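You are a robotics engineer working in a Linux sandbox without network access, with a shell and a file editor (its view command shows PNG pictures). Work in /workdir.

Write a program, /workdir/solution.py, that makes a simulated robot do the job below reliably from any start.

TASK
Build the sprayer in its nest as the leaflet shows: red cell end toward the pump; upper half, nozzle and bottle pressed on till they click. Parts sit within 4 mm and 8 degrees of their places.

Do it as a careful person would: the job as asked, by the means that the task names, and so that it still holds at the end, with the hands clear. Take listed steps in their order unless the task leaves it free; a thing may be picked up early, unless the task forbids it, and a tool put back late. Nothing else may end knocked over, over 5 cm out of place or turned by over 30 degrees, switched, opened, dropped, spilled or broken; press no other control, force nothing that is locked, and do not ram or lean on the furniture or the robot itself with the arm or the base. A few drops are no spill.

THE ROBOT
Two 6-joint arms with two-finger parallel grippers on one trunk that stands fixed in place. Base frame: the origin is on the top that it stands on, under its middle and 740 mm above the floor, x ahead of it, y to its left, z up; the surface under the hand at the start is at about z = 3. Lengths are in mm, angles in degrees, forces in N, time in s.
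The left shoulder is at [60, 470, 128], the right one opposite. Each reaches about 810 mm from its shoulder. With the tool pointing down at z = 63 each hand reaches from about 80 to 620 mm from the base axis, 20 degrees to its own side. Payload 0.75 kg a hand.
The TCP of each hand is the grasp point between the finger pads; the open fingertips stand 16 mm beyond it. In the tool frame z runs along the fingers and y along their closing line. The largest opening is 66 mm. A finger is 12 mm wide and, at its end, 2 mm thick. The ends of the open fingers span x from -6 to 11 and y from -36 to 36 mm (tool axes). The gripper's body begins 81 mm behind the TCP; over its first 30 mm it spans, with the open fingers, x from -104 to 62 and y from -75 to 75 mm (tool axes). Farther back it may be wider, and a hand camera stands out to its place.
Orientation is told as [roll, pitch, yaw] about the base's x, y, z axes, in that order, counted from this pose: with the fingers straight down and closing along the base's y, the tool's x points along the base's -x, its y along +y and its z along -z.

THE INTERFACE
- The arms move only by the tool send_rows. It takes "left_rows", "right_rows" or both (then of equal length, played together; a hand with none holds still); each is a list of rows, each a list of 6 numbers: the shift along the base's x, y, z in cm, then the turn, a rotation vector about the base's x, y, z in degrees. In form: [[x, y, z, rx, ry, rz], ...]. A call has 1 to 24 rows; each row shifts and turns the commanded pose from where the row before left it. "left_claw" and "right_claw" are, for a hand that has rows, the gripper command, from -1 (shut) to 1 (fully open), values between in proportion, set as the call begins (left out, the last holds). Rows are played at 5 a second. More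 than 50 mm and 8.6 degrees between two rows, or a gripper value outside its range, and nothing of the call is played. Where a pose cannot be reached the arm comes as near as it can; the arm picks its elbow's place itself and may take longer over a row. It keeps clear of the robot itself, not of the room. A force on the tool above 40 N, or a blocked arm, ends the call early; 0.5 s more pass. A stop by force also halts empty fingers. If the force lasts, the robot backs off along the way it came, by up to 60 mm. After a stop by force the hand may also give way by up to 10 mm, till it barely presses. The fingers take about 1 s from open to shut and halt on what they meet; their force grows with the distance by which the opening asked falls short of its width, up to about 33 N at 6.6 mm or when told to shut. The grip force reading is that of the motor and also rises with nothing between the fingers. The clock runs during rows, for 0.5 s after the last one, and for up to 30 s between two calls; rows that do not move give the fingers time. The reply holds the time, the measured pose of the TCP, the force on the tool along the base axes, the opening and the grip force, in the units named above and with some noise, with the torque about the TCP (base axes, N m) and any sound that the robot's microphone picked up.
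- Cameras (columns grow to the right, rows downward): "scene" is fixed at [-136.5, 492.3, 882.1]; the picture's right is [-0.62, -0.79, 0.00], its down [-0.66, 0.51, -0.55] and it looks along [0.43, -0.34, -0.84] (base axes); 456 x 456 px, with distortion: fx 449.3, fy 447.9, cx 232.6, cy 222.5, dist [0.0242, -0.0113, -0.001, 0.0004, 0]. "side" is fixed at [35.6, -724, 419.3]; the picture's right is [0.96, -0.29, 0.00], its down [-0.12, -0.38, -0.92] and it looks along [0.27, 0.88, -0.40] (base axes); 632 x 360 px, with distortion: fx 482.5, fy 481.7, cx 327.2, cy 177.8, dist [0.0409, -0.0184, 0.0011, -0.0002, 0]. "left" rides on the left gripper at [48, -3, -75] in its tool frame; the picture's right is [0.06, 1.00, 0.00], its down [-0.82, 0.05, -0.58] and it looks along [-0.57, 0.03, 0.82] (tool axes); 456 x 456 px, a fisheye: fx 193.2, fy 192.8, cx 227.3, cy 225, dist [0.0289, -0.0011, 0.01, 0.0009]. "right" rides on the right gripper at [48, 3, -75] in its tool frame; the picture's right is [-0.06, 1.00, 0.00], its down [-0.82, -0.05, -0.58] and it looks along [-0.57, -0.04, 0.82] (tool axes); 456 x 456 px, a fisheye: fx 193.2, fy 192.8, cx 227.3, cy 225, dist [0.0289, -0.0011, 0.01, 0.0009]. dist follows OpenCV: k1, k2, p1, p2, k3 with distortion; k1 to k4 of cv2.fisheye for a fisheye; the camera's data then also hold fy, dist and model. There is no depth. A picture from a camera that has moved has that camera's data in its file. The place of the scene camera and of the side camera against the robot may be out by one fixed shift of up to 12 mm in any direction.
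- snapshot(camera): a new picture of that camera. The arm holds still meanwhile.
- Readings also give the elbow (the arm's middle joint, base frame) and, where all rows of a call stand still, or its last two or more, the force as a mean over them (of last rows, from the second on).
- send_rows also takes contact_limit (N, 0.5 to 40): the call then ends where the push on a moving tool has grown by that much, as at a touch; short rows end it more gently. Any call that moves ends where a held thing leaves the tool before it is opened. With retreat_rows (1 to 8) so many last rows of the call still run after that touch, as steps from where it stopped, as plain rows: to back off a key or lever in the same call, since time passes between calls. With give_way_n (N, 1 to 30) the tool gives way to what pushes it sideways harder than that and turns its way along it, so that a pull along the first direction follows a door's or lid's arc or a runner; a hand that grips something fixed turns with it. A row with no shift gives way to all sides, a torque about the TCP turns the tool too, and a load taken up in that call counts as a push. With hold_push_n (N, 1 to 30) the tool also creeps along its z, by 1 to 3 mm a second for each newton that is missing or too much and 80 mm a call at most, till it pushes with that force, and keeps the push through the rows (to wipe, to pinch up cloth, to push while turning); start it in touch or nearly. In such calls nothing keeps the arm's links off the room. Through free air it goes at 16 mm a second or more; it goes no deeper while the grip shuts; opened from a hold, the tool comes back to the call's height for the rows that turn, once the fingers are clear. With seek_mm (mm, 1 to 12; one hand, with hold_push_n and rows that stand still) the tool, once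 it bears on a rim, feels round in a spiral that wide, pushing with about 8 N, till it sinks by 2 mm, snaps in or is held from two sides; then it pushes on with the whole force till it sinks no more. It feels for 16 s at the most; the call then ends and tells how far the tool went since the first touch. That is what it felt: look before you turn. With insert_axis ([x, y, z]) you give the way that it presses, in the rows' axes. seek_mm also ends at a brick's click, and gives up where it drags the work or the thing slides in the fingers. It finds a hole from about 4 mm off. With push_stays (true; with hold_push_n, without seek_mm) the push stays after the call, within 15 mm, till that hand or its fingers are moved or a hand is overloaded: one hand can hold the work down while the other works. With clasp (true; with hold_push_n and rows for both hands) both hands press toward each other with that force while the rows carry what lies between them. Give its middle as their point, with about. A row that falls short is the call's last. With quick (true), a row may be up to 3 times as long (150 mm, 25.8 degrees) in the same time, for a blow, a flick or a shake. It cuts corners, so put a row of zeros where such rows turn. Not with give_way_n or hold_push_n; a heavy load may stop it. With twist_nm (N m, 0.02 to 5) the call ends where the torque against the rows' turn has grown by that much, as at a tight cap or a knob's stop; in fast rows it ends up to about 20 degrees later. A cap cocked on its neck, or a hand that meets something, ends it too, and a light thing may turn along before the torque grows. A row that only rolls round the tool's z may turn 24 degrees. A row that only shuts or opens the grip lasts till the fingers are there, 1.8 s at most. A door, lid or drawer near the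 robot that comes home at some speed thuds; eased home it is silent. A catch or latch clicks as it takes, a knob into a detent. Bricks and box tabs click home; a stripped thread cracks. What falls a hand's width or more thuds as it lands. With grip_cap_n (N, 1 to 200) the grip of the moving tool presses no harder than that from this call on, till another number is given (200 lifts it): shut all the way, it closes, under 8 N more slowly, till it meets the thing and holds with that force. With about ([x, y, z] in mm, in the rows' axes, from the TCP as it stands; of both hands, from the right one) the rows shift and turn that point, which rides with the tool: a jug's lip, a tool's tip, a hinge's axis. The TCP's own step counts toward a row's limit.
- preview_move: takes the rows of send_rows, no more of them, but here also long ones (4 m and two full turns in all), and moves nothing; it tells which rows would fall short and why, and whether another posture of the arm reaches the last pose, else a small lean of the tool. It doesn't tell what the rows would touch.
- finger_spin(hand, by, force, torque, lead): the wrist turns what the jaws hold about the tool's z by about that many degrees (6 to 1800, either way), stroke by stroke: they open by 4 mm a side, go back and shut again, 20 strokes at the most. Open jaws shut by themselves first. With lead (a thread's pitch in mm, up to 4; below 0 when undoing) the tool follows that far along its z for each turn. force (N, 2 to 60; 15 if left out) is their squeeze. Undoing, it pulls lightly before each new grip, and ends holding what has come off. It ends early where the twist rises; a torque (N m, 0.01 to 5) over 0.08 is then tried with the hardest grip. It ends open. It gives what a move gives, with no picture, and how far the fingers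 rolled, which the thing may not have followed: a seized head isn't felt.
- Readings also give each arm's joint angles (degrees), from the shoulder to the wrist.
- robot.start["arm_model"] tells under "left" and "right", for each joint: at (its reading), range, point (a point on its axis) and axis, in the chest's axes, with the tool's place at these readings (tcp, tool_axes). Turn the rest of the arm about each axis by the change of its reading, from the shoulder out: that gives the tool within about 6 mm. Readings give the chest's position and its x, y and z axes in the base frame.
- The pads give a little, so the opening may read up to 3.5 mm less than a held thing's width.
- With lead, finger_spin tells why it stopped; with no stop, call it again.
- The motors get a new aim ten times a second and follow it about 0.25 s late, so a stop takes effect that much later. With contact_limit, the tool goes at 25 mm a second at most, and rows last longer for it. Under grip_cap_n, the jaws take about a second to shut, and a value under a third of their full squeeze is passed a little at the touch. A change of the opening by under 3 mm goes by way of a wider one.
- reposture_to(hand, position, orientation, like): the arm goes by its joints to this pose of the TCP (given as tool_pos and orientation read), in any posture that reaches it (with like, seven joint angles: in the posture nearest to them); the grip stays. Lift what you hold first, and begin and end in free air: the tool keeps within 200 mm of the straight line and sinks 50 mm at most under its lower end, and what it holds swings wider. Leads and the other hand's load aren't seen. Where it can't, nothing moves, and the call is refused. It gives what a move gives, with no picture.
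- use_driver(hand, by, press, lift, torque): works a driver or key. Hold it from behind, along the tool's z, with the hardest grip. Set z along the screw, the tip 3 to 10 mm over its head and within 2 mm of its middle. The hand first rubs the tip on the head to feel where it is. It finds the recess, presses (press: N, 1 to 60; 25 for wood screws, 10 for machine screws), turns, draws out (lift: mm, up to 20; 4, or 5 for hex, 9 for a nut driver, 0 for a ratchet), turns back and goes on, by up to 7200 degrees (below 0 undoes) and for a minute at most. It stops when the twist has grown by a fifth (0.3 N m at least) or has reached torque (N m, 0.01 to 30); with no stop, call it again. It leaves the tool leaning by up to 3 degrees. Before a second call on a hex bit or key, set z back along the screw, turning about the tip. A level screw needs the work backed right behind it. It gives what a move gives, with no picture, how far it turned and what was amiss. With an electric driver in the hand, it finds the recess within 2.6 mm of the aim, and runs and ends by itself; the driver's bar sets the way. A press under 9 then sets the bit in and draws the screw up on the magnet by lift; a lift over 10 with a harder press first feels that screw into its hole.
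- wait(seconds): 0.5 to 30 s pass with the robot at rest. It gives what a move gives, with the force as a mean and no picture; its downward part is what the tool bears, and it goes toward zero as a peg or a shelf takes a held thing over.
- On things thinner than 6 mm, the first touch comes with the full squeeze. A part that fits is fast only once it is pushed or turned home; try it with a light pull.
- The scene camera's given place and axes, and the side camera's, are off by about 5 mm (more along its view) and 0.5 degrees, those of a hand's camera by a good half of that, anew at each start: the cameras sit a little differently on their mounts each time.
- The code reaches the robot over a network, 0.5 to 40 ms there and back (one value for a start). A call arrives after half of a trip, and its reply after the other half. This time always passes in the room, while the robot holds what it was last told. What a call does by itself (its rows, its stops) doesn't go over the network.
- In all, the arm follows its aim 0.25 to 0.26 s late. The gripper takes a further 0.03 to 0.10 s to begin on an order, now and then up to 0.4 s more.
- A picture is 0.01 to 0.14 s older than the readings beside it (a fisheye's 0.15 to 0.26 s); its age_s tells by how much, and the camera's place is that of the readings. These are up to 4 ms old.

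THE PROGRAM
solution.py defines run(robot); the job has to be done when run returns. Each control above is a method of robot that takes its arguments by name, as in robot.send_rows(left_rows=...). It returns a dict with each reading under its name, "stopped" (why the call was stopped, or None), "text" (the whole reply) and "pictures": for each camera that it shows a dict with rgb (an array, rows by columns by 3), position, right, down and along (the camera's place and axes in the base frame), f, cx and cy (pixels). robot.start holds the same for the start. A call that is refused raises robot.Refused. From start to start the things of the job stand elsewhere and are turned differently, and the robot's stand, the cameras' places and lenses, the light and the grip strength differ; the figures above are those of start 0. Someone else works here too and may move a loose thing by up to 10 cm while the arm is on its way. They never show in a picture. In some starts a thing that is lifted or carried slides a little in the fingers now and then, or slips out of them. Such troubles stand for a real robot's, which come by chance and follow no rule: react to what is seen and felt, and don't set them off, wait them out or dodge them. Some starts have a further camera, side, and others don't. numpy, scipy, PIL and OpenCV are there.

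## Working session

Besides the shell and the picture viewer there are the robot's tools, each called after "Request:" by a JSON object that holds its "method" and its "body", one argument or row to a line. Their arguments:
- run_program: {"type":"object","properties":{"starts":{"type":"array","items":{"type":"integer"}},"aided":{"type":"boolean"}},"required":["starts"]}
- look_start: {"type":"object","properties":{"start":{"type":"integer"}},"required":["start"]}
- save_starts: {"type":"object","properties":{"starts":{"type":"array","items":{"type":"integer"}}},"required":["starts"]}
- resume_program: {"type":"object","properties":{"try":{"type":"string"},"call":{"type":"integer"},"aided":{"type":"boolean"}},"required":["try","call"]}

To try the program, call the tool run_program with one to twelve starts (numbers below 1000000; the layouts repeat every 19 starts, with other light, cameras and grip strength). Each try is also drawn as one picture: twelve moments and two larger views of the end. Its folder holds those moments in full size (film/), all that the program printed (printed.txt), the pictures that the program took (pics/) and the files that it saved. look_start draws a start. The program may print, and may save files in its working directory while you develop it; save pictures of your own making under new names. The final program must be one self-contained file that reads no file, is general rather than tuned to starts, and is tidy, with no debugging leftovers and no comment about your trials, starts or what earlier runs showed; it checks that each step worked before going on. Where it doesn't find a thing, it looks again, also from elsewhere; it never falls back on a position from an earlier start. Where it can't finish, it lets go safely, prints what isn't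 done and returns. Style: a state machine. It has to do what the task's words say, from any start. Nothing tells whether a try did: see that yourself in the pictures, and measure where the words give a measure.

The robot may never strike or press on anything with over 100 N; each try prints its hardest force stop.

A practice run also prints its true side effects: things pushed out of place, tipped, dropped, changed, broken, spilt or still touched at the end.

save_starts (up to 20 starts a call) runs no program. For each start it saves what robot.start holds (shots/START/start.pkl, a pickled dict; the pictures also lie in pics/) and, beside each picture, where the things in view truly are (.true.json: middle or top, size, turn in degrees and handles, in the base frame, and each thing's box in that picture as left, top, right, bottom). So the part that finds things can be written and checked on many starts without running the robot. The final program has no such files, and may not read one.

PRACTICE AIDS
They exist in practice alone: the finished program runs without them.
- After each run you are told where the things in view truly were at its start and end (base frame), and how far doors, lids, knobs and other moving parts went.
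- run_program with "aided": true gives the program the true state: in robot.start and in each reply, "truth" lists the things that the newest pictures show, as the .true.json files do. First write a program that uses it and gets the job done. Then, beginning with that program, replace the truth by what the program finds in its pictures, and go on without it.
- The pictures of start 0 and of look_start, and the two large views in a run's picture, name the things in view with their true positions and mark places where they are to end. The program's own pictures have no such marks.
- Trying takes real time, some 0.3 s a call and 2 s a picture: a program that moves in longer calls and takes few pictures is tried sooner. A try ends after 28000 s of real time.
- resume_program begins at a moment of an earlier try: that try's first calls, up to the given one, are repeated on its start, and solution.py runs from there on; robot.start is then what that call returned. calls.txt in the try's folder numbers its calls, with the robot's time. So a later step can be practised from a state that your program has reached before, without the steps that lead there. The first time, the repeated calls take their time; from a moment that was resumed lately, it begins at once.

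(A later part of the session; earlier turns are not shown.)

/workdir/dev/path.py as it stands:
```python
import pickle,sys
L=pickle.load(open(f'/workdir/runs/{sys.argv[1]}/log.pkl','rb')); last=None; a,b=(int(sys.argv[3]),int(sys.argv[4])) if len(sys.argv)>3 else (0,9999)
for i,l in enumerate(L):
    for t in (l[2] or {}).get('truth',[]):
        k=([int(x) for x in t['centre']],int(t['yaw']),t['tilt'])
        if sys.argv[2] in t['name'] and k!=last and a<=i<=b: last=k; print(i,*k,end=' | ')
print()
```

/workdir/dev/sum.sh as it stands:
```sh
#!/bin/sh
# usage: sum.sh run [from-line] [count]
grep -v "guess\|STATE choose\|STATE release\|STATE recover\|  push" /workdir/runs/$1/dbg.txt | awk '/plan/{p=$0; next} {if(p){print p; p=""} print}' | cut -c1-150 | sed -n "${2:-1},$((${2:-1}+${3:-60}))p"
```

Request:
{"method": "run_program", "body": {
  "starts": [74,79,80,81,82,83,84,85,86,87,88,89],
  "aided": true
}}

```text
start 74: the program ran to its end; ended at 774 s after 563 calls; force stops 0; side effects: none; picture: runs/051_start74/film.png
truly, at the start (base frame, mm): lower housing half middle [277.0, 322.0, 8.0], turned -112.0 degrees; sprayer pump middle [357.0, 67.0, 20.0], turned 143.0 degrees; purple battery cell middle [440.0, -129.0, 13.0], turned -79.0 degrees; flanged bottle collar middle [280.0, -211.0, 20.0], turned -90.0 degrees; black-keyed switch panel middle [445.0, -175.0, 23.0], turned 0.0 degrees; muzzle plate middle [445.0, -251.0, 23.0], turned 0.0 degrees; upper housing half middle [527.0, 366.0, 10.0], turned -89.0 degrees; spray nozzle middle [384.0, -277.0, 15.0], turned 0.0 degrees; sprayer bottle middle [289.0, -272.0, 24.0], turned -90.0 degrees; sprayer leaflet middle [610.0, -74.0, 133.0], turned -86.0 degrees
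truly, at the end (base frame, mm): lower housing half middle [334.0, 29.0, 18.0], turned -89.0 degrees; sprayer pump middle [393.0, 30.0, 28.0], turned -89.0 degrees; purple battery cell middle [295.0, 109.0, 23.0], turned -88.0 degrees; flanged bottle collar middle [367.0, -28.0, 28.0], turned -91.0 degrees; black-keyed switch panel middle [392.0, 123.0, 28.0], turned 1.0 degrees; muzzle plate middle [395.0, -69.0, 28.0], turned 1.0 degrees; upper housing half middle [334.0, 29.0, 38.0], turned -89.0 degrees; spray nozzle middle [395.0, -79.0, 28.0], turned 1.0 degrees; sprayer bottle middle [321.0, -28.0, 27.0], turned -91.0 degrees
Setback: the cell is not where it was
The sprayer is built.

start 79: the program ran to its end; ended at 663 s after 494 calls; force stops 0; side effects: none; picture: runs/051_start79/film.png
truly, at the start (base frame, mm): lower housing half middle [207.0, 248.0, 8.0], turned -96.0 degrees; sprayer pump middle [154.0, -172.0, 18.0], turned 110.0 degrees; purple battery cell middle [276.0, -406.0, 7.0], turned -86.0 degrees; flanged bottle collar middle [130.0, -261.0, 20.0], turned -90.0 degrees; black-keyed switch panel middle [295.0, -224.0, 23.0], turned 0.0 degrees; muzzle plate middle [295.0, -301.0, 23.0], turned 0.0 degrees; upper housing half middle [448.0, 301.0, 10.0], turned 175.0 degrees; spray nozzle middle [234.0, -327.0, 15.0], turned 0.0 degrees; sprayer bottle middle [139.0, -322.0, 24.0], turned -90.0 degrees; sprayer leaflet middle [468.0, -129.0, 133.0], turned -93.0 degrees
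truly, at the end (base frame, mm): lower housing half middle [184.0, -20.0, 18.0], turned -89.0 degrees; sprayer pump middle [243.0, -24.0, 28.0], turned -89.0 degrees; purple battery cell middle [142.0, 59.0, 23.0], turned -89.0 degrees; flanged bottle collar middle [217.0, -78.0, 28.0], turned -91.0 degrees; black-keyed switch panel middle [241.0, 74.0, 28.0], turned 1.0 degrees; muzzle plate middle [245.0, -118.0, 28.0], turned 1.0 degrees; upper housing half middle [184.0, -20.0, 38.0], turned -89.0 degrees; spray nozzle middle [245.0, -127.0, 27.0], turned 1.0 degrees; sprayer bottle middle [171.0, -77.0, 27.0], turned -91.0 degrees; sprayer leaflet middle [468.0, -129.0, 133.0], turned -93.0 degrees
Setback: it found no way there; nothing moved
Setback: it found no way there; nothing moved
Setback: the right arm was stopped: out of reach
The sprayer is built.

start 80: the program ran to its end; ended at 621 s after 474 calls; force stops 0; side effects: none; picture: runs/051_start80/film.png
truly, at the start (base frame, mm): lower housing half middle [136.0, 232.0, 8.0], turned -82.0 degrees; sprayer pump middle [136.0, -8.0, 20.0], turned 155.0 degrees; purple battery cell middle [240.0, -54.0, 15.0], turned 10.0 degrees; flanged bottle collar middle [180.0, -261.0, 20.0], turned -90.0 degrees; black-keyed switch panel middle [345.0, -225.0, 23.0], turned 0.0 degrees; muzzle plate middle [345.0, -301.0, 23.0], turned 0.0 degrees; upper housing half middle [389.0, 254.0, 10.0], turned -8.0 degrees; spray nozzle middle [284.0, -327.0, 15.0], turned 0.0 degrees; sprayer bottle middle [189.0, -322.0, 24.0], turned -90.0 degrees; sprayer leaflet middle [513.0, -187.0, 133.0], turned -87.0 degrees
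truly, at the end (base frame, mm): lower housing half middle [234.0, -19.0, 18.0], turned -89.0 degrees; sprayer pump middle [293.0, -20.0, 28.0], turned -89.0 degrees; purple battery cell middle [193.0, 61.0, 23.0], turned -89.0 degrees; flanged bottle collar middle [267.0, -77.0, 28.0], turned -89.0 degrees; black-keyed switch panel middle [291.0, 76.0, 28.0], turned 1.0 degrees; muzzle plate middle [295.0, -117.0, 28.0], turned 1.0 degrees; upper housing half middle [234.0, -19.0, 38.0], turned -89.0 degrees; spray nozzle middle [295.0, -126.0, 28.0], turned 1.0 degrees; sprayer bottle middle [222.0, -77.0, 27.0], turned -89.0 degrees; sprayer leaflet middle [513.0, -187.0, 133.0], turned -87.0 degrees
The sprayer is built.

start 81: the program ran to its end; ended at 738 s after 527 calls; force stops 0; side effects: none; picture: runs/051_start81/film.png
truly, at the start (base frame, mm): lower housing half middle [367.0, 294.0, 8.0], turned -101.0 degrees; sprayer pump middle [370.0, -22.0, 20.0], turned 140.0 degrees; purple battery cell middle [227.0, -377.0, 7.0], turned 74.0 degrees; flanged bottle collar middle [280.0, -211.0, 20.0], turned -90.0 degrees; black-keyed switch panel middle [445.0, -174.0, 23.0], turned 0.0 degrees; muzzle plate middle [445.0, -251.0, 23.0], turned 0.0 degrees; upper housing half middle [644.0, 303.0, 10.0], turned 29.0 degrees; spray nozzle middle [384.0, -277.0, 15.0], turned 0.0 degrees; sprayer bottle middle [289.0, -272.0, 24.0], turned -90.0 degrees; sprayer leaflet middle [634.0, -70.0, 133.0], turned -90.0 degrees
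truly, at the end (base frame, mm): lower housing half middle [334.0, 30.0, 18.0], turned -89.0 degrees; sprayer pump middle [393.0, 29.0, 28.0], turned -89.0 degrees; purple battery cell middle [292.0, 110.0, 23.0], turned -90.0 degrees; flanged bottle collar middle [367.0, -28.0, 28.0], turned -90.0 degrees; black-keyed switch panel middle [392.0, 124.0, 28.0], turned 1.0 degrees; muzzle plate middle [394.0, -69.0, 28.0], turned 1.0 degrees; upper housing half middle [333.0, 30.0, 38.0], turned -90.0 degrees; spray nozzle middle [394.0, -78.0, 28.0], turned 1.0 degrees; sprayer bottle middle [321.0, -28.0, 27.0], turned -90.0 degrees
The sprayer is built.

start 82: the program ran to its end; ended at 900 s after 783 calls; force stops 0; side effects: none; picture: runs/051_start82/film.png
truly, at the start (base frame, mm): lower housing half middle [172.0, 238.0, 8.0], turned -101.0 degrees; sprayer pump middle [142.0, -83.0, 12.0], turned -90.0 degrees; purple battery cell middle [267.0, -75.0, 15.0], turned -67.0 degrees; flanged bottle collar middle [230.0, -261.0, 20.0], turned -90.0 degrees; black-keyed switch panel middle [395.0, -225.0, 23.0], turned 0.0 degrees; muzzle plate middle [395.0, -301.0, 23.0], turned 0.0 degrees; upper housing half middle [493.0, 312.0, 10.0], turned -157.0 degrees; spray nozzle middle [334.0, -327.0, 15.0], turned 0.0 degrees; sprayer bottle middle [239.0, -322.0, 24.0], turned -90.0 degrees; sprayer leaflet middle [577.0, -99.0, 133.0], turned -91.0 degrees
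truly, at the end (base frame, mm): lower housing half middle [284.0, -20.0, 18.0], turned -89.0 degrees; sprayer pump middle [343.0, -20.0, 28.0], turned -89.0 degrees; purple battery cell middle [244.0, 59.0, 23.0], turned -89.0 degrees; flanged bottle collar middle [317.0, -77.0, 28.0], turned -90.0 degrees; black-keyed switch panel middle [341.0, 75.0, 28.0], turned 1.0 degrees; muzzle plate middle [345.0, -118.0, 28.0], turned 1.0 degrees; upper housing half middle [284.0, -20.0, 38.0], turned -89.0 degrees; spray nozzle middle [345.0, -127.0, 27.0], turned 1.0 degrees; sprayer bottle middle [271.0, -77.0, 27.0], turned -90.0 degrees; sprayer leaflet middle [577.0, -99.0, 133.0], turned -91.0 degrees
Setback: the cell is not where it was
Setback: the muzzle plate does not go down into its groove
Setback: the muzzle plate does not go down into its groove
Setback: the muzzle plate does not go down into its groove
The sprayer is built.

start 83: the program ran to its end; ended at 660 s after 357 calls; force stops 0; side effects: none; picture: runs/051_start83/film.png
truly, at the start (base frame, mm): lower housing half middle [104.0, 238.0, 8.0], turned -85.0 degrees; sprayer pump middle [311.0, 57.0, 12.0], turned 91.0 degrees; purple battery cell middle [255.0, 95.0, 15.0], turned 41.0 degrees; flanged bottle collar middle [130.0, -261.0, 20.0], turned -90.0 degrees; black-keyed switch panel middle [295.0, -224.0, 23.0], turned 0.0 degrees; muzzle plate middle [295.0, -301.0, 23.0], turned 0.0 degrees; upper housing half middle [420.0, 294.0, 10.0], turned -71.0 degrees; spray nozzle middle [234.0, -327.0, 15.0], turned 0.0 degrees; sprayer bottle middle [139.0, -322.0, 24.0], turned -90.0 degrees; sprayer leaflet middle [455.0, -165.0, 133.0], turned -90.0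 degrees
truly, at the end (base frame, mm): lower housing half middle [229.0, 70.0, 34.0], turned -86.0 degrees; sprayer pump middle [311.0, 57.0, 12.0], turned 91.0 degrees; purple battery cell middle [185.0, 149.0, 14.0], turned -83.0 degrees; flanged bottle collar middle [130.0, -261.0, 20.0], turned -90.0 degrees; black-keyed switch panel middle [295.0, -224.0, 23.0], turned 0.0 degrees; muzzle plate middle [295.0, -301.0, 23.0], turned 0.0 degrees; upper housing half middle [420.0, 294.0, 10.0], turned -71.0 degrees; spray nozzle middle [234.0, -327.0, 15.0], turned 0.0 degrees; sprayer bottle middle [139.0, -322.0, 24.0], turned -90.0 degrees; sprayer leaflet middle [455.0, -165.0, 133.0], turned -90.0 degrees
truly, parts that move: door lever turns from 0 (shut) to 40 (open) degrees: -0 at the start, -0 to -0 on the way, -0 at the end
Setback: the cell is not where it was
Setback: the cell does not lie in its seat
Setback: the cell does not lie in the fingers as it should
Setback: the fingers did not close on the cell
Setback: the lower half has left its seat
The lower half was not found.
Not done: lower half, cell, pump, collar, muzzle plate, switch panel, upper half, nozzle, bottle

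start 84: the program ran to its end; ended at 636 s after 474 calls; force stops 0; side effects: none; picture: runs/051_start84/film.png
truly, at the start (base frame, mm): lower housing half middle [203.0, 250.0, 8.0], turned -105.0 degrees; sprayer pump middle [243.0, -83.0, 20.0], turned -33.0 degrees; purple battery cell middle [214.0, 17.0, 15.0], turned 146.0 degrees; flanged bottle collar middle [230.0, -261.0, 20.0], turned -90.0 degrees; black-keyed switch panel middle [395.0, -224.0, 23.0], turned 0.0 degrees; muzzle plate middle [395.0, -301.0, 23.0], turned 0.0 degrees; upper housing half middle [497.0, 308.0, 10.0], turned 134.0 degrees; spray nozzle middle [334.0, -327.0, 15.0], turned 0.0 degrees; sprayer bottle middle [239.0, -322.0, 24.0], turned -90.0 degrees; sprayer leaflet middle [569.0, -91.0, 133.0], turned -87.0 degrees
truly, at the end (base frame, mm): lower housing half middle [284.0, -20.0, 18.0], turned -89.0 degrees; sprayer pump middle [343.0, -21.0, 28.0], turned -89.0 degrees; purple battery cell middle [244.0, 59.0, 23.0], turned -90.0 degrees; flanged bottle collar middle [317.0, -77.0, 28.0], turned -90.0 degrees; black-keyed switch panel middle [342.0, 75.0, 28.0], turned 2.0 degrees; muzzle plate middle [344.0, -118.0, 28.0], turned 1.0 degrees; upper housing half middle [283.0, -20.0, 38.0], turned -90.0 degrees; spray nozzle middle [344.0, -128.0, 28.0], turned 1.0 degrees; sprayer bottle middle [271.0, -77.0, 27.0], turned -90.0 degrees; sprayer leaflet middle [569.0, -91.0, 133.0], turned -87.0 degrees
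The sprayer is built.

start 85: the program ran to its end; ended at 1123 s after 846 calls; force stops 0; side effects: none; picture: runs/051_start85/film.png
truly, at the start (base frame, mm): lower housing half middle [21.0, 251.0, 8.0], turned -69.0 degrees; sprayer pump middle [149.0, -106.0, 15.0], turned 28.0 degrees; purple battery cell middle [120.0, 7.0, 15.0], turned 76.0 degrees; flanged bottle collar middle [80.0, -211.0, 20.0], turned -90.0 degrees; black-keyed switch panel middle [245.0, -174.0, 23.0], turned 0.0 degrees; muzzle plate middle [245.0, -251.0, 23.0], turned 0.0 degrees; upper housing half middle [351.0, 405.0, 10.0], turned -139.0 degrees; spray nozzle middle [184.0, -277.0, 15.0], turned 0.0 degrees; sprayer bottle middle [89.0, -272.0, 24.0], turned -90.0 degrees; sprayer leaflet middle [424.0, -98.0, 133.0], turned -90.0 degrees
truly, at the end (base frame, mm): lower housing half middle [133.0, 31.0, 18.0], turned -89.0 degrees; sprayer pump middle [193.0, 29.0, 28.0], turned -89.0 degrees; purple battery cell middle [92.0, 112.0, 23.0], turned -90.0 degrees; flanged bottle collar middle [167.0, -27.0, 28.0], turned -89.0 degrees; black-keyed switch panel middle [192.0, 125.0, 28.0], turned 1.0 degrees; muzzle plate middle [194.0, -68.0, 28.0], turned 1.0 degrees; upper housing half middle [133.0, 31.0, 38.0], turned -89.0 degrees; spray nozzle middle [195.0, -78.0, 28.0], turned 1.0 degrees; sprayer bottle middle [121.0, -27.0, 27.0], turned -90.0 degrees; sprayer leaflet middle [424.0, -98.0, 133.0], turned -90.0 degrees
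truly, parts that move: door lever turns from 0 (shut) to 40 (open) degrees: -0 at the start, -0 to -0 on the way, -0 at the end
Setback: the lower half has swung in the fingers
Setback: the cell does not lie in its seat
Setback: the cell does not lie in its seat
Setback: the lower half has left its seat
Setback: the lower half does not lie in its seat
The sprayer is built.

start 86: the program ran to its end; ended at 801 s after 582 calls; force stops 0; side effects: none; picture: runs/051_start86/film.png
truly, at the start (base frame, mm): lower housing half middle [163.0, 250.0, 8.0], turned -59.0 degrees; sprayer pump middle [345.0, -429.0, 12.0], turned 30.0 degrees; purple battery cell middle [337.0, -168.0, 12.0], turned -40.0 degrees; flanged bottle collar middle [230.0, -261.0, 20.0], turned -90.0 degrees; black-keyed switch panel middle [395.0, -224.0, 23.0], turned 0.0 degrees; muzzle plate middle [395.0, -301.0, 23.0], turned 0.0 degrees; upper housing half middle [482.0, 336.0, 10.0], turned 66.0 degrees; spray nozzle middle [334.0, -327.0, 15.0], turned 0.0 degrees; sprayer bottle middle [239.0, -322.0, 24.0], turned -90.0 degrees; sprayer leaflet middle [559.0, -212.0, 133.0], turned -84.0 degrees
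truly, at the end (base frame, mm): lower housing half middle [284.0, -20.0, 18.0], turned -89.0 degrees; sprayer pump middle [343.0, -24.0, 28.0], turned -89.0 degrees; purple battery cell middle [244.0, 61.0, 23.0], turned -91.0 degrees; flanged bottle collar middle [317.0, -78.0, 28.0], turned -91.0 degrees; black-keyed switch panel middle [342.0, 74.0, 28.0], turned 1.0 degrees; muzzle plate middle [345.0, -119.0, 28.0], turned 1.0 degrees; upper housing half middle [284.0, -20.0, 38.0], turned -89.0 degrees; spray nozzle middle [345.0, -128.0, 27.0], turned 1.0 degrees; sprayer bottle middle [271.0, -77.0, 27.0], turned -91.0 degrees; sprayer leaflet middle [559.0, -212.0, 133.0], turned -84.0 degrees
Setback: the cell is not where it was
The sprayer is built.

start 87: the program ran to its end; ended at 1121 s after 900 calls; force stops 0; side effects: none; picture: runs/051_start87/film.png
truly, at the start (base frame, mm): lower housing half middle [259.0, 277.0, 8.0], turned -96.0 degrees; sprayer pump middle [360.0, -369.0, 12.0], turned 90.0 degrees; purple battery cell middle [286.0, -7.0, 15.0], turned 163.0 degrees; flanged bottle collar middle [230.0, -211.0, 20.0], turned -90.0 degrees; black-keyed switch panel middle [395.0, -175.0, 23.0], turned 0.0 degrees; muzzle plate middle [395.0, -251.0, 23.0], turned 0.0 degrees; upper housing half middle [544.0, 235.0, 10.0], turned 91.0 degrees; spray nozzle middle [334.0, -277.0, 15.0], turned 0.0 degrees; sprayer bottle middle [239.0, -272.0, 24.0], turned -90.0 degrees; sprayer leaflet middle [557.0, -107.0, 133.0], turned -91.0 degrees
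truly, at the end (base frame, mm): lower housing half middle [284.0, 30.0, 18.0], turned -89.0 degrees; sprayer pump middle [343.0, 27.0, 28.0], turned -90.0 degrees; purple battery cell middle [243.0, 109.0, 23.0], turned -90.0 degrees; flanged bottle collar middle [317.0, -28.0, 28.0], turned -91.0 degrees; black-keyed switch panel middle [342.0, 124.0, 28.0], turned 1.0 degrees; muzzle plate middle [344.0, -69.0, 28.0], turned 1.0 degrees; upper housing half middle [283.0, 30.0, 38.0], turned -90.0 degrees; spray nozzle middle [344.0, -79.0, 27.0], turned 1.0 degrees; sprayer bottle middle [271.0, -27.0, 27.0], turned -91.0 degrees; sprayer leaflet middle [557.0, -107.0, 133.0], turned -91.0 degrees
Setback: the lower half has left its seat
Setback: the pump is not where it was
Setback: the muzzle plate does not go down into its groove
Setback: the muzzle plate does not go down into its groove
Setback: the muzzle plate does not go down into its groove
The sprayer is built.

start 88: the program ran to its end; ended at 583 s after 435 calls; force stops 0; side effects: none; picture: runs/051_start88/film.png
truly, at the start (base frame, mm): lower housing half middle [346.0, 250.0, 8.0], turned -55.0 degrees; sprayer pump middle [98.0, -108.0, 12.0], turned -34.0 degrees; purple battery cell middle [293.0, -87.0, 15.0], turned 179.0 degrees; flanged bottle collar middle [280.0, -261.0, 20.0], turned -90.0 degrees; black-keyed switch panel middle [445.0, -225.0, 23.0], turned 0.0 degrees; muzzle plate middle [445.0, -301.0, 23.0], turned 0.0 degrees; upper housing half middle [612.0, 257.0, 10.0], turned 81.0 degrees; spray nozzle middle [384.0, -327.0, 15.0], turned 0.0 degrees; sprayer bottle middle [289.0, -322.0, 24.0], turned -90.0 degrees; sprayer leaflet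 middle [615.0, -108.0, 133.0], turned -93.0 degrees
truly, at the end (base frame, mm): lower housing half middle [334.0, -18.0, 18.0], turned -89.0 degrees; sprayer pump middle [393.0, -20.0, 28.0], turned -90.0 degrees; purple battery cell middle [295.0, 62.0, 23.0], turned -90.0 degrees; flanged bottle collar middle [367.0, -76.0, 28.0], turned -90.0 degrees; black-keyed switch panel middle [393.0, 76.0, 28.0], turned 0.0 degrees; muzzle plate middle [394.0, -117.0, 28.0], turned 0.0 degrees; upper housing half middle [334.0, -18.0, 38.0], turned -90.0 degrees; spray nozzle middle [394.0, -126.0, 28.0], turned -1.0 degrees; sprayer bottle middle [321.0, -76.0, 27.0], turned -90.0 degrees
The sprayer is built.

start 89: the program ran to its end; ended at 657 s after 496 calls; force stops 0; side effects: none; picture: runs/051_start89/film.png
truly, at the start (base frame, mm): lower housing half middle [175.0, 196.0, 8.0], turned -53.0 degrees; sprayer pump middle [119.0, -49.0, 20.0], turned -68.0 degrees; purple battery cell middle [172.0, 33.0, 15.0], turned 86.0 degrees; flanged bottle collar middle [130.0, -261.0, 20.0], turned -90.0 degrees; black-keyed switch panel middle [295.0, -225.0, 23.0], turned 0.0 degrees; muzzle plate middle [295.0, -301.0, 23.0], turned 0.0 degrees; upper housing half middle [437.0, 384.0, 10.0], turned 104.0 degrees; spray nozzle middle [234.0, -327.0, 15.0], turned 0.0 degrees; sprayer bottle middle [139.0, -322.0, 24.0], turned -90.0 degrees; sprayer leaflet middle [454.0, -139.0, 133.0], turned -85.0 degrees
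truly, at the end (base frame, mm): lower housing half middle [184.0, -20.0, 18.0], turned -89.0 degrees; sprayer pump middle [243.0, -23.0, 28.0], turned -89.0 degrees; purple battery cell middle [143.0, 58.0, 23.0], turned -89.0 degrees; flanged bottle collar middle [217.0, -78.0, 28.0], turned -90.0 degrees; black-keyed switch panel middle [242.0, 74.0, 28.0], turned 1.0 degrees; muzzle plate middle [244.0, -119.0, 28.0], turned 0.0 degrees; upper housing half middle [183.0, -20.0, 38.0], turned -90.0 degrees; spray nozzle middle [244.0, -128.0, 27.0], turned 0.0 degrees; sprayer bottle middle [171.0, -77.0, 27.0], turned -91.0 degrees; sprayer leaflet middle [454.0, -139.0, 133.0], turned -85.0 degrees
truly, parts that move: door lever turns from 0 (shut) to 40 (open) degrees: -0 at the start, -0 to -0 on the way, -0 at the end
The sprayer is built.
```

```bash
cd /workdir; dev/sum.sh 051_start83 1 200 | sed -n '/STATE fetch cell/,$p' | head -90; python dev/path.py 051_start83 purple 100 260;  python dev/path.py 051_start83 "lower h" 80 260
```

```text
STATE fetch cell call 85
   plan cell 0.1 left [0 0 0] 9 lean 0 roll 0.0
   look 88 l nest 0.88/0.09 lower half 0.76/0.35 cell 0.00/1.00
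SETBACK the cell is not where it was
STATE inspect cell call 92
   look 95 r nest 0.95/0.34 lower half 0.80/0.89
STATE find cell call 95
   look 98 l nest 0.76/0.45 lower half 0.83/0.74
   offset cell [159.6  87.2 -14.8   0.   -0.1  82.6] T [303, 148, 7] 174 108 [-2, 16]
STATE fetch cell call 98
   plan cell 0.2 left [0 0 0] 9 lean 0 roll 0.0
   look 100 l nest 0.54/0.11 lower half 0.62/0.25 cell 1.00/1.00
   look 102 l nest 0.26/0.07 lower half 0.22/0.13 cell 0.76/1.00
   settle 1 [ 0.1  0.5  1.4  0.1 -0.4 -0.1]
   settle 0 [ 0.4 -0.3 -0.7 -0.3 -0.1  0. ]
   gripped cell 13.3 [-0.6  0.6  0.6 -0.2 -0.4 -0.1]
   look 108 l nest 0.85/0.10 lower half 0.55/0.21 cell 0.65/0.66
STATE bed cell call 108
   look 110 l nest 0.68/0.16 lower half 0.89/0.51 cell 0.79/0.65
   look 113 l nest 0.57/0.11 lower half 0.78/0.42 cell 0.70/0.65
   settle 4 [ 0.6 -0.1  0.5 -0.5  0.7  0.2]
   touch 0.9 F -2.0 3.65 lag 0.8
STATE check cell call 122
   look 123 l nest 0.88/0.26 lower half 0.85/0.64 cell 0.68/1.00
   widened cell 0 [0.71 1.  ] [0.99 1.  ]
   look 125 l nest 0.79/0.55 lower half 0.79/0.84 cell 0.99/1.00
   offset cell [ 2.2  0.3  7.3 -0.  -7.9 -2.5] T [146, 61, 27] 62 108 [14, 39]
   look 127 l nest 0.81/0.41 lower half 0.71/0.91 cell 0.96/1.00
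   offset cell [ 2.  -0.3  6.2  0.  -4.8 -3.6] T [146, 61, 27] 62 108 [14, 39]
   look 129 l nest 0.76/0.41 lower half 0.79/0.77 cell 0.75/1.00
   offset cell [ 2.  -0.3  6.3  0.  -5.  -3.6] T [146, 61, 27] 62 108 [14, 39]
   offset cell [ 2.  -0.3  6.3  0.  -5.  -3.6] T [146, 61, 27] 62 108 [14, 39]
STATE tamp cell call 129
   look 132 l nest 0.85/0.25 lower half 0.82/0.39
   settle 1 [-0.1 -0.1  0.9  0.4  0.2 -0.2]
   touch 9.6 F 2.5 10.01 lag 1.5
STATE check cell call 146
   widened cell 0 [0.74 1.  ] [1. 1.]
   look 147 l nest 0.89/0.33 lower half 0.83/0.65 cell 1.00/1.00
   widened cell 0 [0.71 1.  ] [0.98 1.  ]
   look 149 l nest 0.72/0.53 lower half 0.82/0.85 cell 0.98/1.00
   offset cell [ 1.9  0.4  7.6 -0.  -7.3 -2.9] T [145, 60, 27] 62 108 [14, 39]
   look 151 l nest 0.80/0.38 lower half 0.68/0.89 cell 0.96/1.00
   offset cell [ 1.7 -0.2  6.5  0.  -4.9 -3.7] T [145, 60, 27] 62 108 [14, 39]
   look 153 l nest 0.73/0.39 lower half 0.81/0.76 cell 0.75/1.00
   offset cell [ 1.7 -0.1  6.6  0.  -4.9 -3.8] T [145, 60, 27] 62 108 [14, 39]
   offset cell [ 1.7 -0.1  6.6  0.  -4.9 -3.8] T [145, 60, 27] 62 108 [14, 39]
STATE tamp cell call 153
   look 156 l nest 0.83/0.25 lower half 0.80/0.41
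   settle 0 [-0.   0.4 -0.7  0.3  0.2  0.1]
   touch 12.1 F 2.5 13.99 lag 1.5
STATE check cell call 170
   widened cell 0 [0.73 1.  ] [1. 1.]
   look 171 l nest 0.85/0.32 lower half 0.81/0.64 cell 1.00/1.00
   widened cell 0 [0.71 1.  ] [0.99 1.  ]
   look 173 l nest 0.77/0.53 lower half 0.80/0.84 cell 0.99/1.00
   offset cell [ 2.   0.3  7.4 -0.  -7.1 -2.7] T [145, 60, 27] 62 108 [14, 39]
   look 175 l nest 0.81/0.45 lower half 0.71/0.89 cell 0.96/1.00
   offset cell [ 1.8 -0.6  5.8  0.  -4.7 -3.6] T [145, 60, 27] 62 108 [14, 39]
   look 177 l nest 0.79/0.40 lower half 0.77/0.77 cell 0.74/1.00
   offset cell [ 1.7 -0.6  5.9  0.  -4.9 -3.6] T [145, 60, 27] 62 108 [14, 39]
SETBACK the cell does not lie in its seat
STATE inspect cell call 179
   look 182 r nest 0.95/0.32 lower half 0.83/0.87
STATE fetch cell call 182
   plan cell 0.1 left [0 0 0] 9 lean 5 roll 0.0
   look 185 l nest 0.88/0.29 lower half 0.72/0.55 cell 0.97/1.00
   look 187 l nest 0.90/0.22 lower half 0.70/0.55 cell 0.82/1.00
   settle 1 [ 0.8  0.1  1.8 -0.3 -0.2 -0.2]
   settle 1 [ 0.6  2.7 -2.8  0.8  0.1  0.2]
   gripped cell 15.5 [ 0.8 -2.9 -1.2  0.2  0.1 -0.2]
   look 194 l nest 0.83/0.22 lower half 0.16/0.45 cell 0.30/0.74
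SETBACK the cell does not lie in the fingers as it should
STATE park cell call 196
   look 198 l lower half 0.10/0.26 cell 0.30/0.80
   settle 0 [-2.8 -0.4 -4.7 -0.   0.3 -0.1]
   touch 4.7 F 13.0 16.96 lag 1.3
STATE fetch cell call 207
   plan cell 0.1 left [0 0 0] 9 lean 0 roll 0.0
   look 209 l lower half 0.09/0.29 cell 0.70/1.00
   widened cell 0 [0.38 1.  ] [0.69 1.  ]
   look 211 l lower half 0.08/0.18 cell 0.69/1.00
   settle 1 [ 0.5  0.   0.3 -0.3 -0.4 -0.1]
   settle 0 [ 0.5  0.9 -6.   0.3 -0.1 -0.2]
   gripped cell 23.5 [ 0.   1.1  3.4 -0.2 -0.   0.4]
SETBACK the fingers did not close on the cell
STATE inspect cell call 219
   look 222 r nest 0.63/0.33 lower half 0.02/0.88
   look 224 r nest 0.81/0.48 lower half 0.08/0.83
   look 228 l nest 0.57/0.59 lower half 0.03/0.88
100 [303, 148, 7] 174 108 | 105 [303, 148, 7] 173 107 | 106 [302, 149, 17] 173 107 | 107 [302, 149, 57] 172 107 | 109 [145, 60, 59] 99 107 | 111 [146, 61, 44] 101 107 | 112 [145, 60, 34] 100 107 | 114 [144, 58, 33] 100 107 | 115 [146, 59, 32] 98 107 | 116 [145, 60, 32] 99 107 | 117 [145, 59, 32] 99 107 | 118 [147, 58, 32] 98 107 | 119 [147, 58, 31] 98 107 | 120 [146, 61, 27] 62 108 | 140 [146, 61, 26] 61 107 | 141 [146, 61, 26] 62 107 | 142 [146, 60, 26] 63 108 | 143 [146, 60, 27] 65 110 | 144 [146, 60, 27] 64 109 | 145 [145, 60, 27] 62 108 | 162 [145, 61, 27] 58 105 | 163 [145, 61, 27] 59 105 | 164 [145, 61, 26] 62 108 | 165 [145, 60, 26] 63 108 | 168 [145, 60, 26] 64 109 | 169 [145, 60, 27] 62 108 | 189 [146, 60, 27] 62 108 | 190 [146, 59, 27] 62 108 | 191 [144, 62, 23] -93 65 | 192 [144, 62, 30] -92 63 | 193 [144, 64, 51] -92 60 | 195 [144, 63, 52] -93 59 | 197 [184, 154, 32] -85 51 | 199 [186, 154, 14] -87 42 | 200 [186, 154, 14] -86 46 | 201 [186, 153, 14] -85 51 | 202 [186, 153, 14] -84 57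 | 203 [186, 153, 14] -83 59 | 204 [186, 153, 14] -82 60 | 205 [186, 152, 14] -81 62 | 206 [185, 152, 14] -84 57 | 207 [184, 150, 14] -83 57 | 214 [184, 151, 14] -83 57 | 215 [185, 148, 14] -83 57 | 217 [185, 149, 14] -83 57 | 80 [184, -21, 18] -89 0 | 120 [183, -19, 18] -90 0 | 190 [184, -20, 18] -90 0 | 191 [184, -21, 18] -89 0 | 192 [184, -21, 22] -89 2 | 193 [183, -18, 33] -89 9 | 195 [183, -19, 34] -89 8 | 196 [183, -19, 35] -89 8 | 197 [228, 73, 33] -86 4 | 199 [228, 74, 33] -87 15 | 200 [228, 74, 33] -87 16 | 201 [228, 73, 33] -87 16 | 202 [229, 73, 33] -87 16 | 205 [229, 72, 33] -86 16 | 206 [227, 72, 34] -87 16 | 207 [228, 71, 34] -87 16 | 210 [228, 71, 34] -86 16 | 213 [228, 70, 34] -86 16 | 214 [228, 72, 34] -86 16 | 215 [229, 70, 34] -86 16 | Traceback (most recent call last):
  File "/workdir/dev/path.py", line 5, in <module>
    k=([int(x) for x in t['centre']],int(t['yaw']),t['tilt'])
                                         ~^^^^^^^
KeyError: 'yaw'
Traceback (most recent call last):
  File "/workdir/dev/path.py", line 5, in <module>
    k=([int(x) for x in t['centre']],int(t['yaw']),t['tilt'])
                                         ~^^^^^^^
KeyError: 'yaw'
```

```bash
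cd /workdir; for s in 82 87; do echo == $s; awk '/^STATE slot muzzle/{p=1} /^STATE (release)/{p=0} p' runs/051_start$s/dbg.txt | grep -E "touch|felt|offset|SETBACK|STATE" | cut -c1-150 | awk '/touch/{printf "%s |", $0; next} /felt/{printf "%s |",$0; next} {print}' | sed 's/  */ /g'; done
```

```text
== 82
STATE slot muzzle plate call 201
 touch 4.4 F -1.7 7.92 lag 1.1 | touch 7.4 F -1.8 8.42 lag 1.3 | felt 1.15 0.7 | offset muzzle plate [-0.2 0.1 1.8 0.2 -0.2 -0.4] T [344, -116, 28] 0 91 [11, 45]
 touch 6.6 F -3.9 6.5 lag 1.3 | felt 2.78 -1.63 | offset muzzle plate [-0.4 1.3 3.4 -0. 0.8 -0.2] T [344, -115, 30] 1 90 [12, 47]
 touch 5.7 F -3.5 7.17 lag 1.1 | felt 1.7 1.08 | offset muzzle plate [ 0.6 -0.9 2.5 -0.8 0.4 0. ] T [345, -117, 29] 1 90 [11, 46]
 touch 6.1 F -0.5 6.73 lag 1.4 | felt 2.99 -1.29 | offset muzzle plate [-0.5 1.7 3.5 -0.7 0.1 -0.1] T [344, -116, 30] 1 90 [12, 47]
 touch 5.7 F -1.3 6.4 lag 1.1 | felt 1.72 1.27 | offset muzzle plate [ 0.5 -2.3 2.2 -0.2 0.1 0.5] T [345, -119, 29] 1 90 [11, 46]
 touch 3.8 F -2.8 7.91 lag 1.1 | felt 2.93 -1.2 | offset muzzle plate [-0.2 4.6 3.7 -0.8 0.2 0.1] T [345, -114, 30] 1 89 [12, 48]
SETBACK the muzzle plate does not go down into its groove
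STATE recover muzzle plate call 294
STATE slot muzzle plate call 298
 touch 3.1 F -1.3 6.88 lag 1.3 | touch 3.7 F -2.3 8.28 lag 1.4 | felt 4.7 -2.85 | offset muzzle plate [ 1.5 -0.3 4.3 -0.1 -2.8 0.2] T [343, -118, 28] 1 89 [11, 45]
 touch 1.9 F 0.0 9.14 lag 1.5 | felt 6.57 -1.87 | offset muzzle plate [ 1.9 4.1 6.6 1.6 2. -0.3] T [340, -114, 30] 0 90 [10, 50]
 touch 2.7 F 5.0 13.41 lag 1.5 | felt 5.2 1.7 | offset muzzle plate [-0. -1.8 6.7 2.1 8. -0.2] T [338, -120, 30] 0 93 [5, 55]
 touch 3.3 F 3.7 10.59 lag 1.4 | felt 5.89 -0.59 | offset muzzle plate [-1.2 2.7 7.6 1.7 2.4 -0.3] T [339, -116, 31] 0 92 [8, 55]
 touch 0.9 F -2.3 6.04 lag 1.1 | felt 6.45 -0.55 | offset muzzle plate [-1.4 -3.8 8.1 -0.6 0.1 -0.5] T [340, -122, 32] 0 90 [9, 54]
 touch 1.7 F -0.3 9.12 lag 1.4 | felt 5.94 0.5 | offset muzzle plate [-0.5 3.9 7.1 -0.1 0.3 -0.3] T [343, -115, 31] 0 90 [9, 53]
SETBACK the muzzle plate does not go down into its groove
STATE recover muzzle plate call 400
STATE slot muzzle plate call 404
 touch 1.1 F -1.1 8.03 lag 1.1 | touch 0.6 F -2.1 8.96 lag 1.4 | touch 4.0 F -2.4 7.96 lag 1.1 | felt 2.48 -0.63 | offset muzzle plate [ 0.4 2.4 7. -0.6 0.1 -0. ] T [345, -114, 32] 1 89 [10, 53]
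 touch 7.5 F 1.9 7.42 lag 0.9 | felt 0.91 1.57 | offset muzzle plate [ 0. -0.9 5.3 -0. 0.4 -0.1] T [345, -117, 30] 1 90 [9, 51]
 touch 5.0 F -2.5 6.43 lag 1.4 | felt 0.49 0.42 | offset muzzle plate [-0.6 -2.1 4.7 -0.3 0.4 -0.1] T [344, -117, 29] 1 90 [8, 50]
 touch 3.4 F 0.2 6.83 lag 1.3 | felt 2.57 -2.08 | offset muzzle plate [ 0.3 3.2 6.7 -1. 1. 0.1] T [345, -113, 32] 1 89 [10, 53]
 touch 5.1 F -1.8 7.47 lag 1.3 | felt 2.54 0.03 | offset muzzle plate [-0.2 -3.2 6.7 -0.6 0.9 -0. ] T [344, -120, 32] 1 90 [11, 52]
 touch 7.5 F -1.3 6.57 lag 1.2 | felt 2.25 0.28 | offset muzzle plate [ 0.3 3.7 6. -0.5 1.4 -0.2] T [345, -112, 31] 1 90 [11, 52]
SETBACK the muzzle plate does not go down into its groove
STATE recover muzzle plate call 500
STATE park muzzle plate call 504
 touch 6.5 F 3.0 6.71 lag 1.1 |STATE choose muzzle plate call 515
STATE fetch muzzle plate call 515
STATE slot muzzle plate call 525
 touch 4.2 F -2.6 7.31 lag 1.3 | touch 6.8 F -1.3 8.34 lag 1.5 | felt 0.56 1.29 | offset muzzle plate [-0.6 -0.1 1. -0.5 -0.3 0.1] T [344, -116, 28] 1 90 [10, 45]
== 87
STATE slot muzzle plate call 251
 touch 1.8 F 0.6 8.58 lag 1.6 | touch 0.9 F -1.7 7.76 lag 1.3 | touch 4.0 F 0.7 8.21 lag 1.3 | felt 1.61 0.24 | offset muzzle plate [-0.3 1.2 5.7 0.4 -1.4 0.4] T [342, -66, 30] 1 90 [10, 51]
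 touch 6.1 F 0.2 11.05 lag 1.7 | felt 0.35 1.26 | offset muzzle plate [0.5 0.1 4.6 0.1 0.1 0.4] T [342, -67, 29] 1 90 [7, 51]
 touch 3.1 F -0.5 8.53 lag 1.7 | felt 2.71 -2.35 | offset muzzle plate [ 0.6 -2.3 6.7 0.2 0.2 0.3] T [341, -69, 31] 1 90 [10, 53]
 touch 6.0 F 0.4 9.76 lag 1.4 | felt 0.34 2.37 | offset muzzle plate [ 0.2 0.1 4.7 -0.6 0.2 -0.1] T [341, -67, 29] 0 89 [7, 51]
 touch 4.0 F -2.6 6.44 lag 1.3 | felt 2.72 -2.37 | offset muzzle plate [ 0.7 -3.4 7. -0.5 0.7 0.7] T [340, -72, 32] 0 89 [9, 54]
 touch 4.8 F 1.0 9.12 lag 1.4 | felt 2.27 0.45 | offset muzzle plate [ 0.6 2.7 6.8 -0.3 -1.1 0.1] T [340, -66, 31] 0 90 [9, 53]
SETBACK the muzzle plate does not go down into its groove
STATE recover muzzle plate call 352
STATE slot muzzle plate call 356
 touch -0.0 F 1.9 7.21 lag 1.1 | touch 0.3 F 0.4 7.78 lag 1.2 | touch 3.9 F 1.9 10.17 lag 1.6 | felt 0.18 1.67 | offset muzzle plate [ 0.2 -0.5 5.8 -0.7 -1.1 0.2] T [340, -69, 29] 0 89 [7, 51]
 touch 2.5 F -0.4 6.64 lag 1.3 | felt 2.14 -1.96 | offset muzzle plate [1.1 1.2 7.6 0. 0.2 0.5] T [340, -68, 31] 0 90 [9, 54]
 touch 4.8 F 0.7 7.9 lag 1.5 | felt 0.27 1.87 | offset muzzle plate [-0.2 -0.7 5.6 0.5 0.4 -0.6] T [339, -70, 29] 0 90 [7, 52]
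 touch 6.1 F 1.4 6.62 lag 1.5 | felt 0.27 0.0 | offset muzzle plate [-0.3 -0.5 5.6 -0.3 0.7 0.1] T [339, -70, 29] 0 90 [7, 52]
 touch 2.5 F -0.4 7.34 lag 1.4 | felt 2.41 -2.14 | offset muzzle plate [ 1.1 -3. 7.8 0.4 0.5 0. ] T [340, -72, 32] 0 90 [9, 54]
 touch 4.0 F 1.2 11.93 lag 1.6 | felt 2.03 0.39 | offset muzzle plate [0.8 2.9 6.9 0.5 0.4 0.2] T [340, -66, 31] 0 90 [9, 53]
SETBACK the muzzle plate does not go down into its groove
STATE recover muzzle plate call 467
STATE slot muzzle plate call 471
 touch 0.2 F 3.0 8.04 lag 1.4 | touch 0.2 F 5.3 12.73 lag 1.7 | touch 3.2 F 2.7 9.45 lag 1.1 | felt -0.17 2.02 | offset muzzle plate [ 0.1 0.6 5.4 -0.2 0.2 -0.1] T [340, -68, 29] 0 89 [7, 51]
 touch 4.6 F 0.7 7.79 lag 1.2 | felt -0.05 -0.12 | offset muzzle plate [-0.1 -0.6 5.4 -0. 0.9 -0.1] T [340, -70, 29] 0 90 [7, 52]
 touch 6.1 F -1.7 7.62 lag 1.5 | felt -0.19 0.15 | offset muzzle plate [-0.1 -0.7 5.3 0.2 0.3 -0.1] T [340, -70, 29] 0 90 [7, 51]
 touch 4.1 F -2.7 8.42 lag 1.4 | felt 1.22 -1.41 | offset muzzle plate [0.8 1.7 6.6 0.2 0.6 0.5] T [340, -67, 31] 0 90 [9, 53]
 touch 3.6 F 1.4 7.82 lag 1.4 | felt 1.83 -0.62 | offset muzzle plate [ 1. -3.6 7.3 -0.1 0.1 0.4] T [340, -73, 31] 0 90 [10, 53]
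 touch 4.4 F 0.9 9.82 lag 1.7 | felt 1.48 0.35 | offset muzzle plate [ 0.7 2. 6.7 -0. 0.1 -0.1] T [340, -67, 31] -1 90 [9, 53]
SETBACK the muzzle plate does not go down into its groove
STATE recover muzzle plate call 582
STATE park muzzle plate call 586
 touch 2.0 F 0.6 7.22 lag 1.3 |STATE choose muzzle plate call 597
STATE fetch muzzle plate call 597
STATE slot muzzle plate call 609
 touch 4.0 F 0.8 6.6 lag 1.4 | touch 4.9 F 1.9 11.17 lag 1.4 | felt 0.08 1.77 | offset muzzle plate [-0.7 0.1 1.7 -0.2 0.3 -0.2] T [341, -69, 28] 0 90 [10, 46]
```

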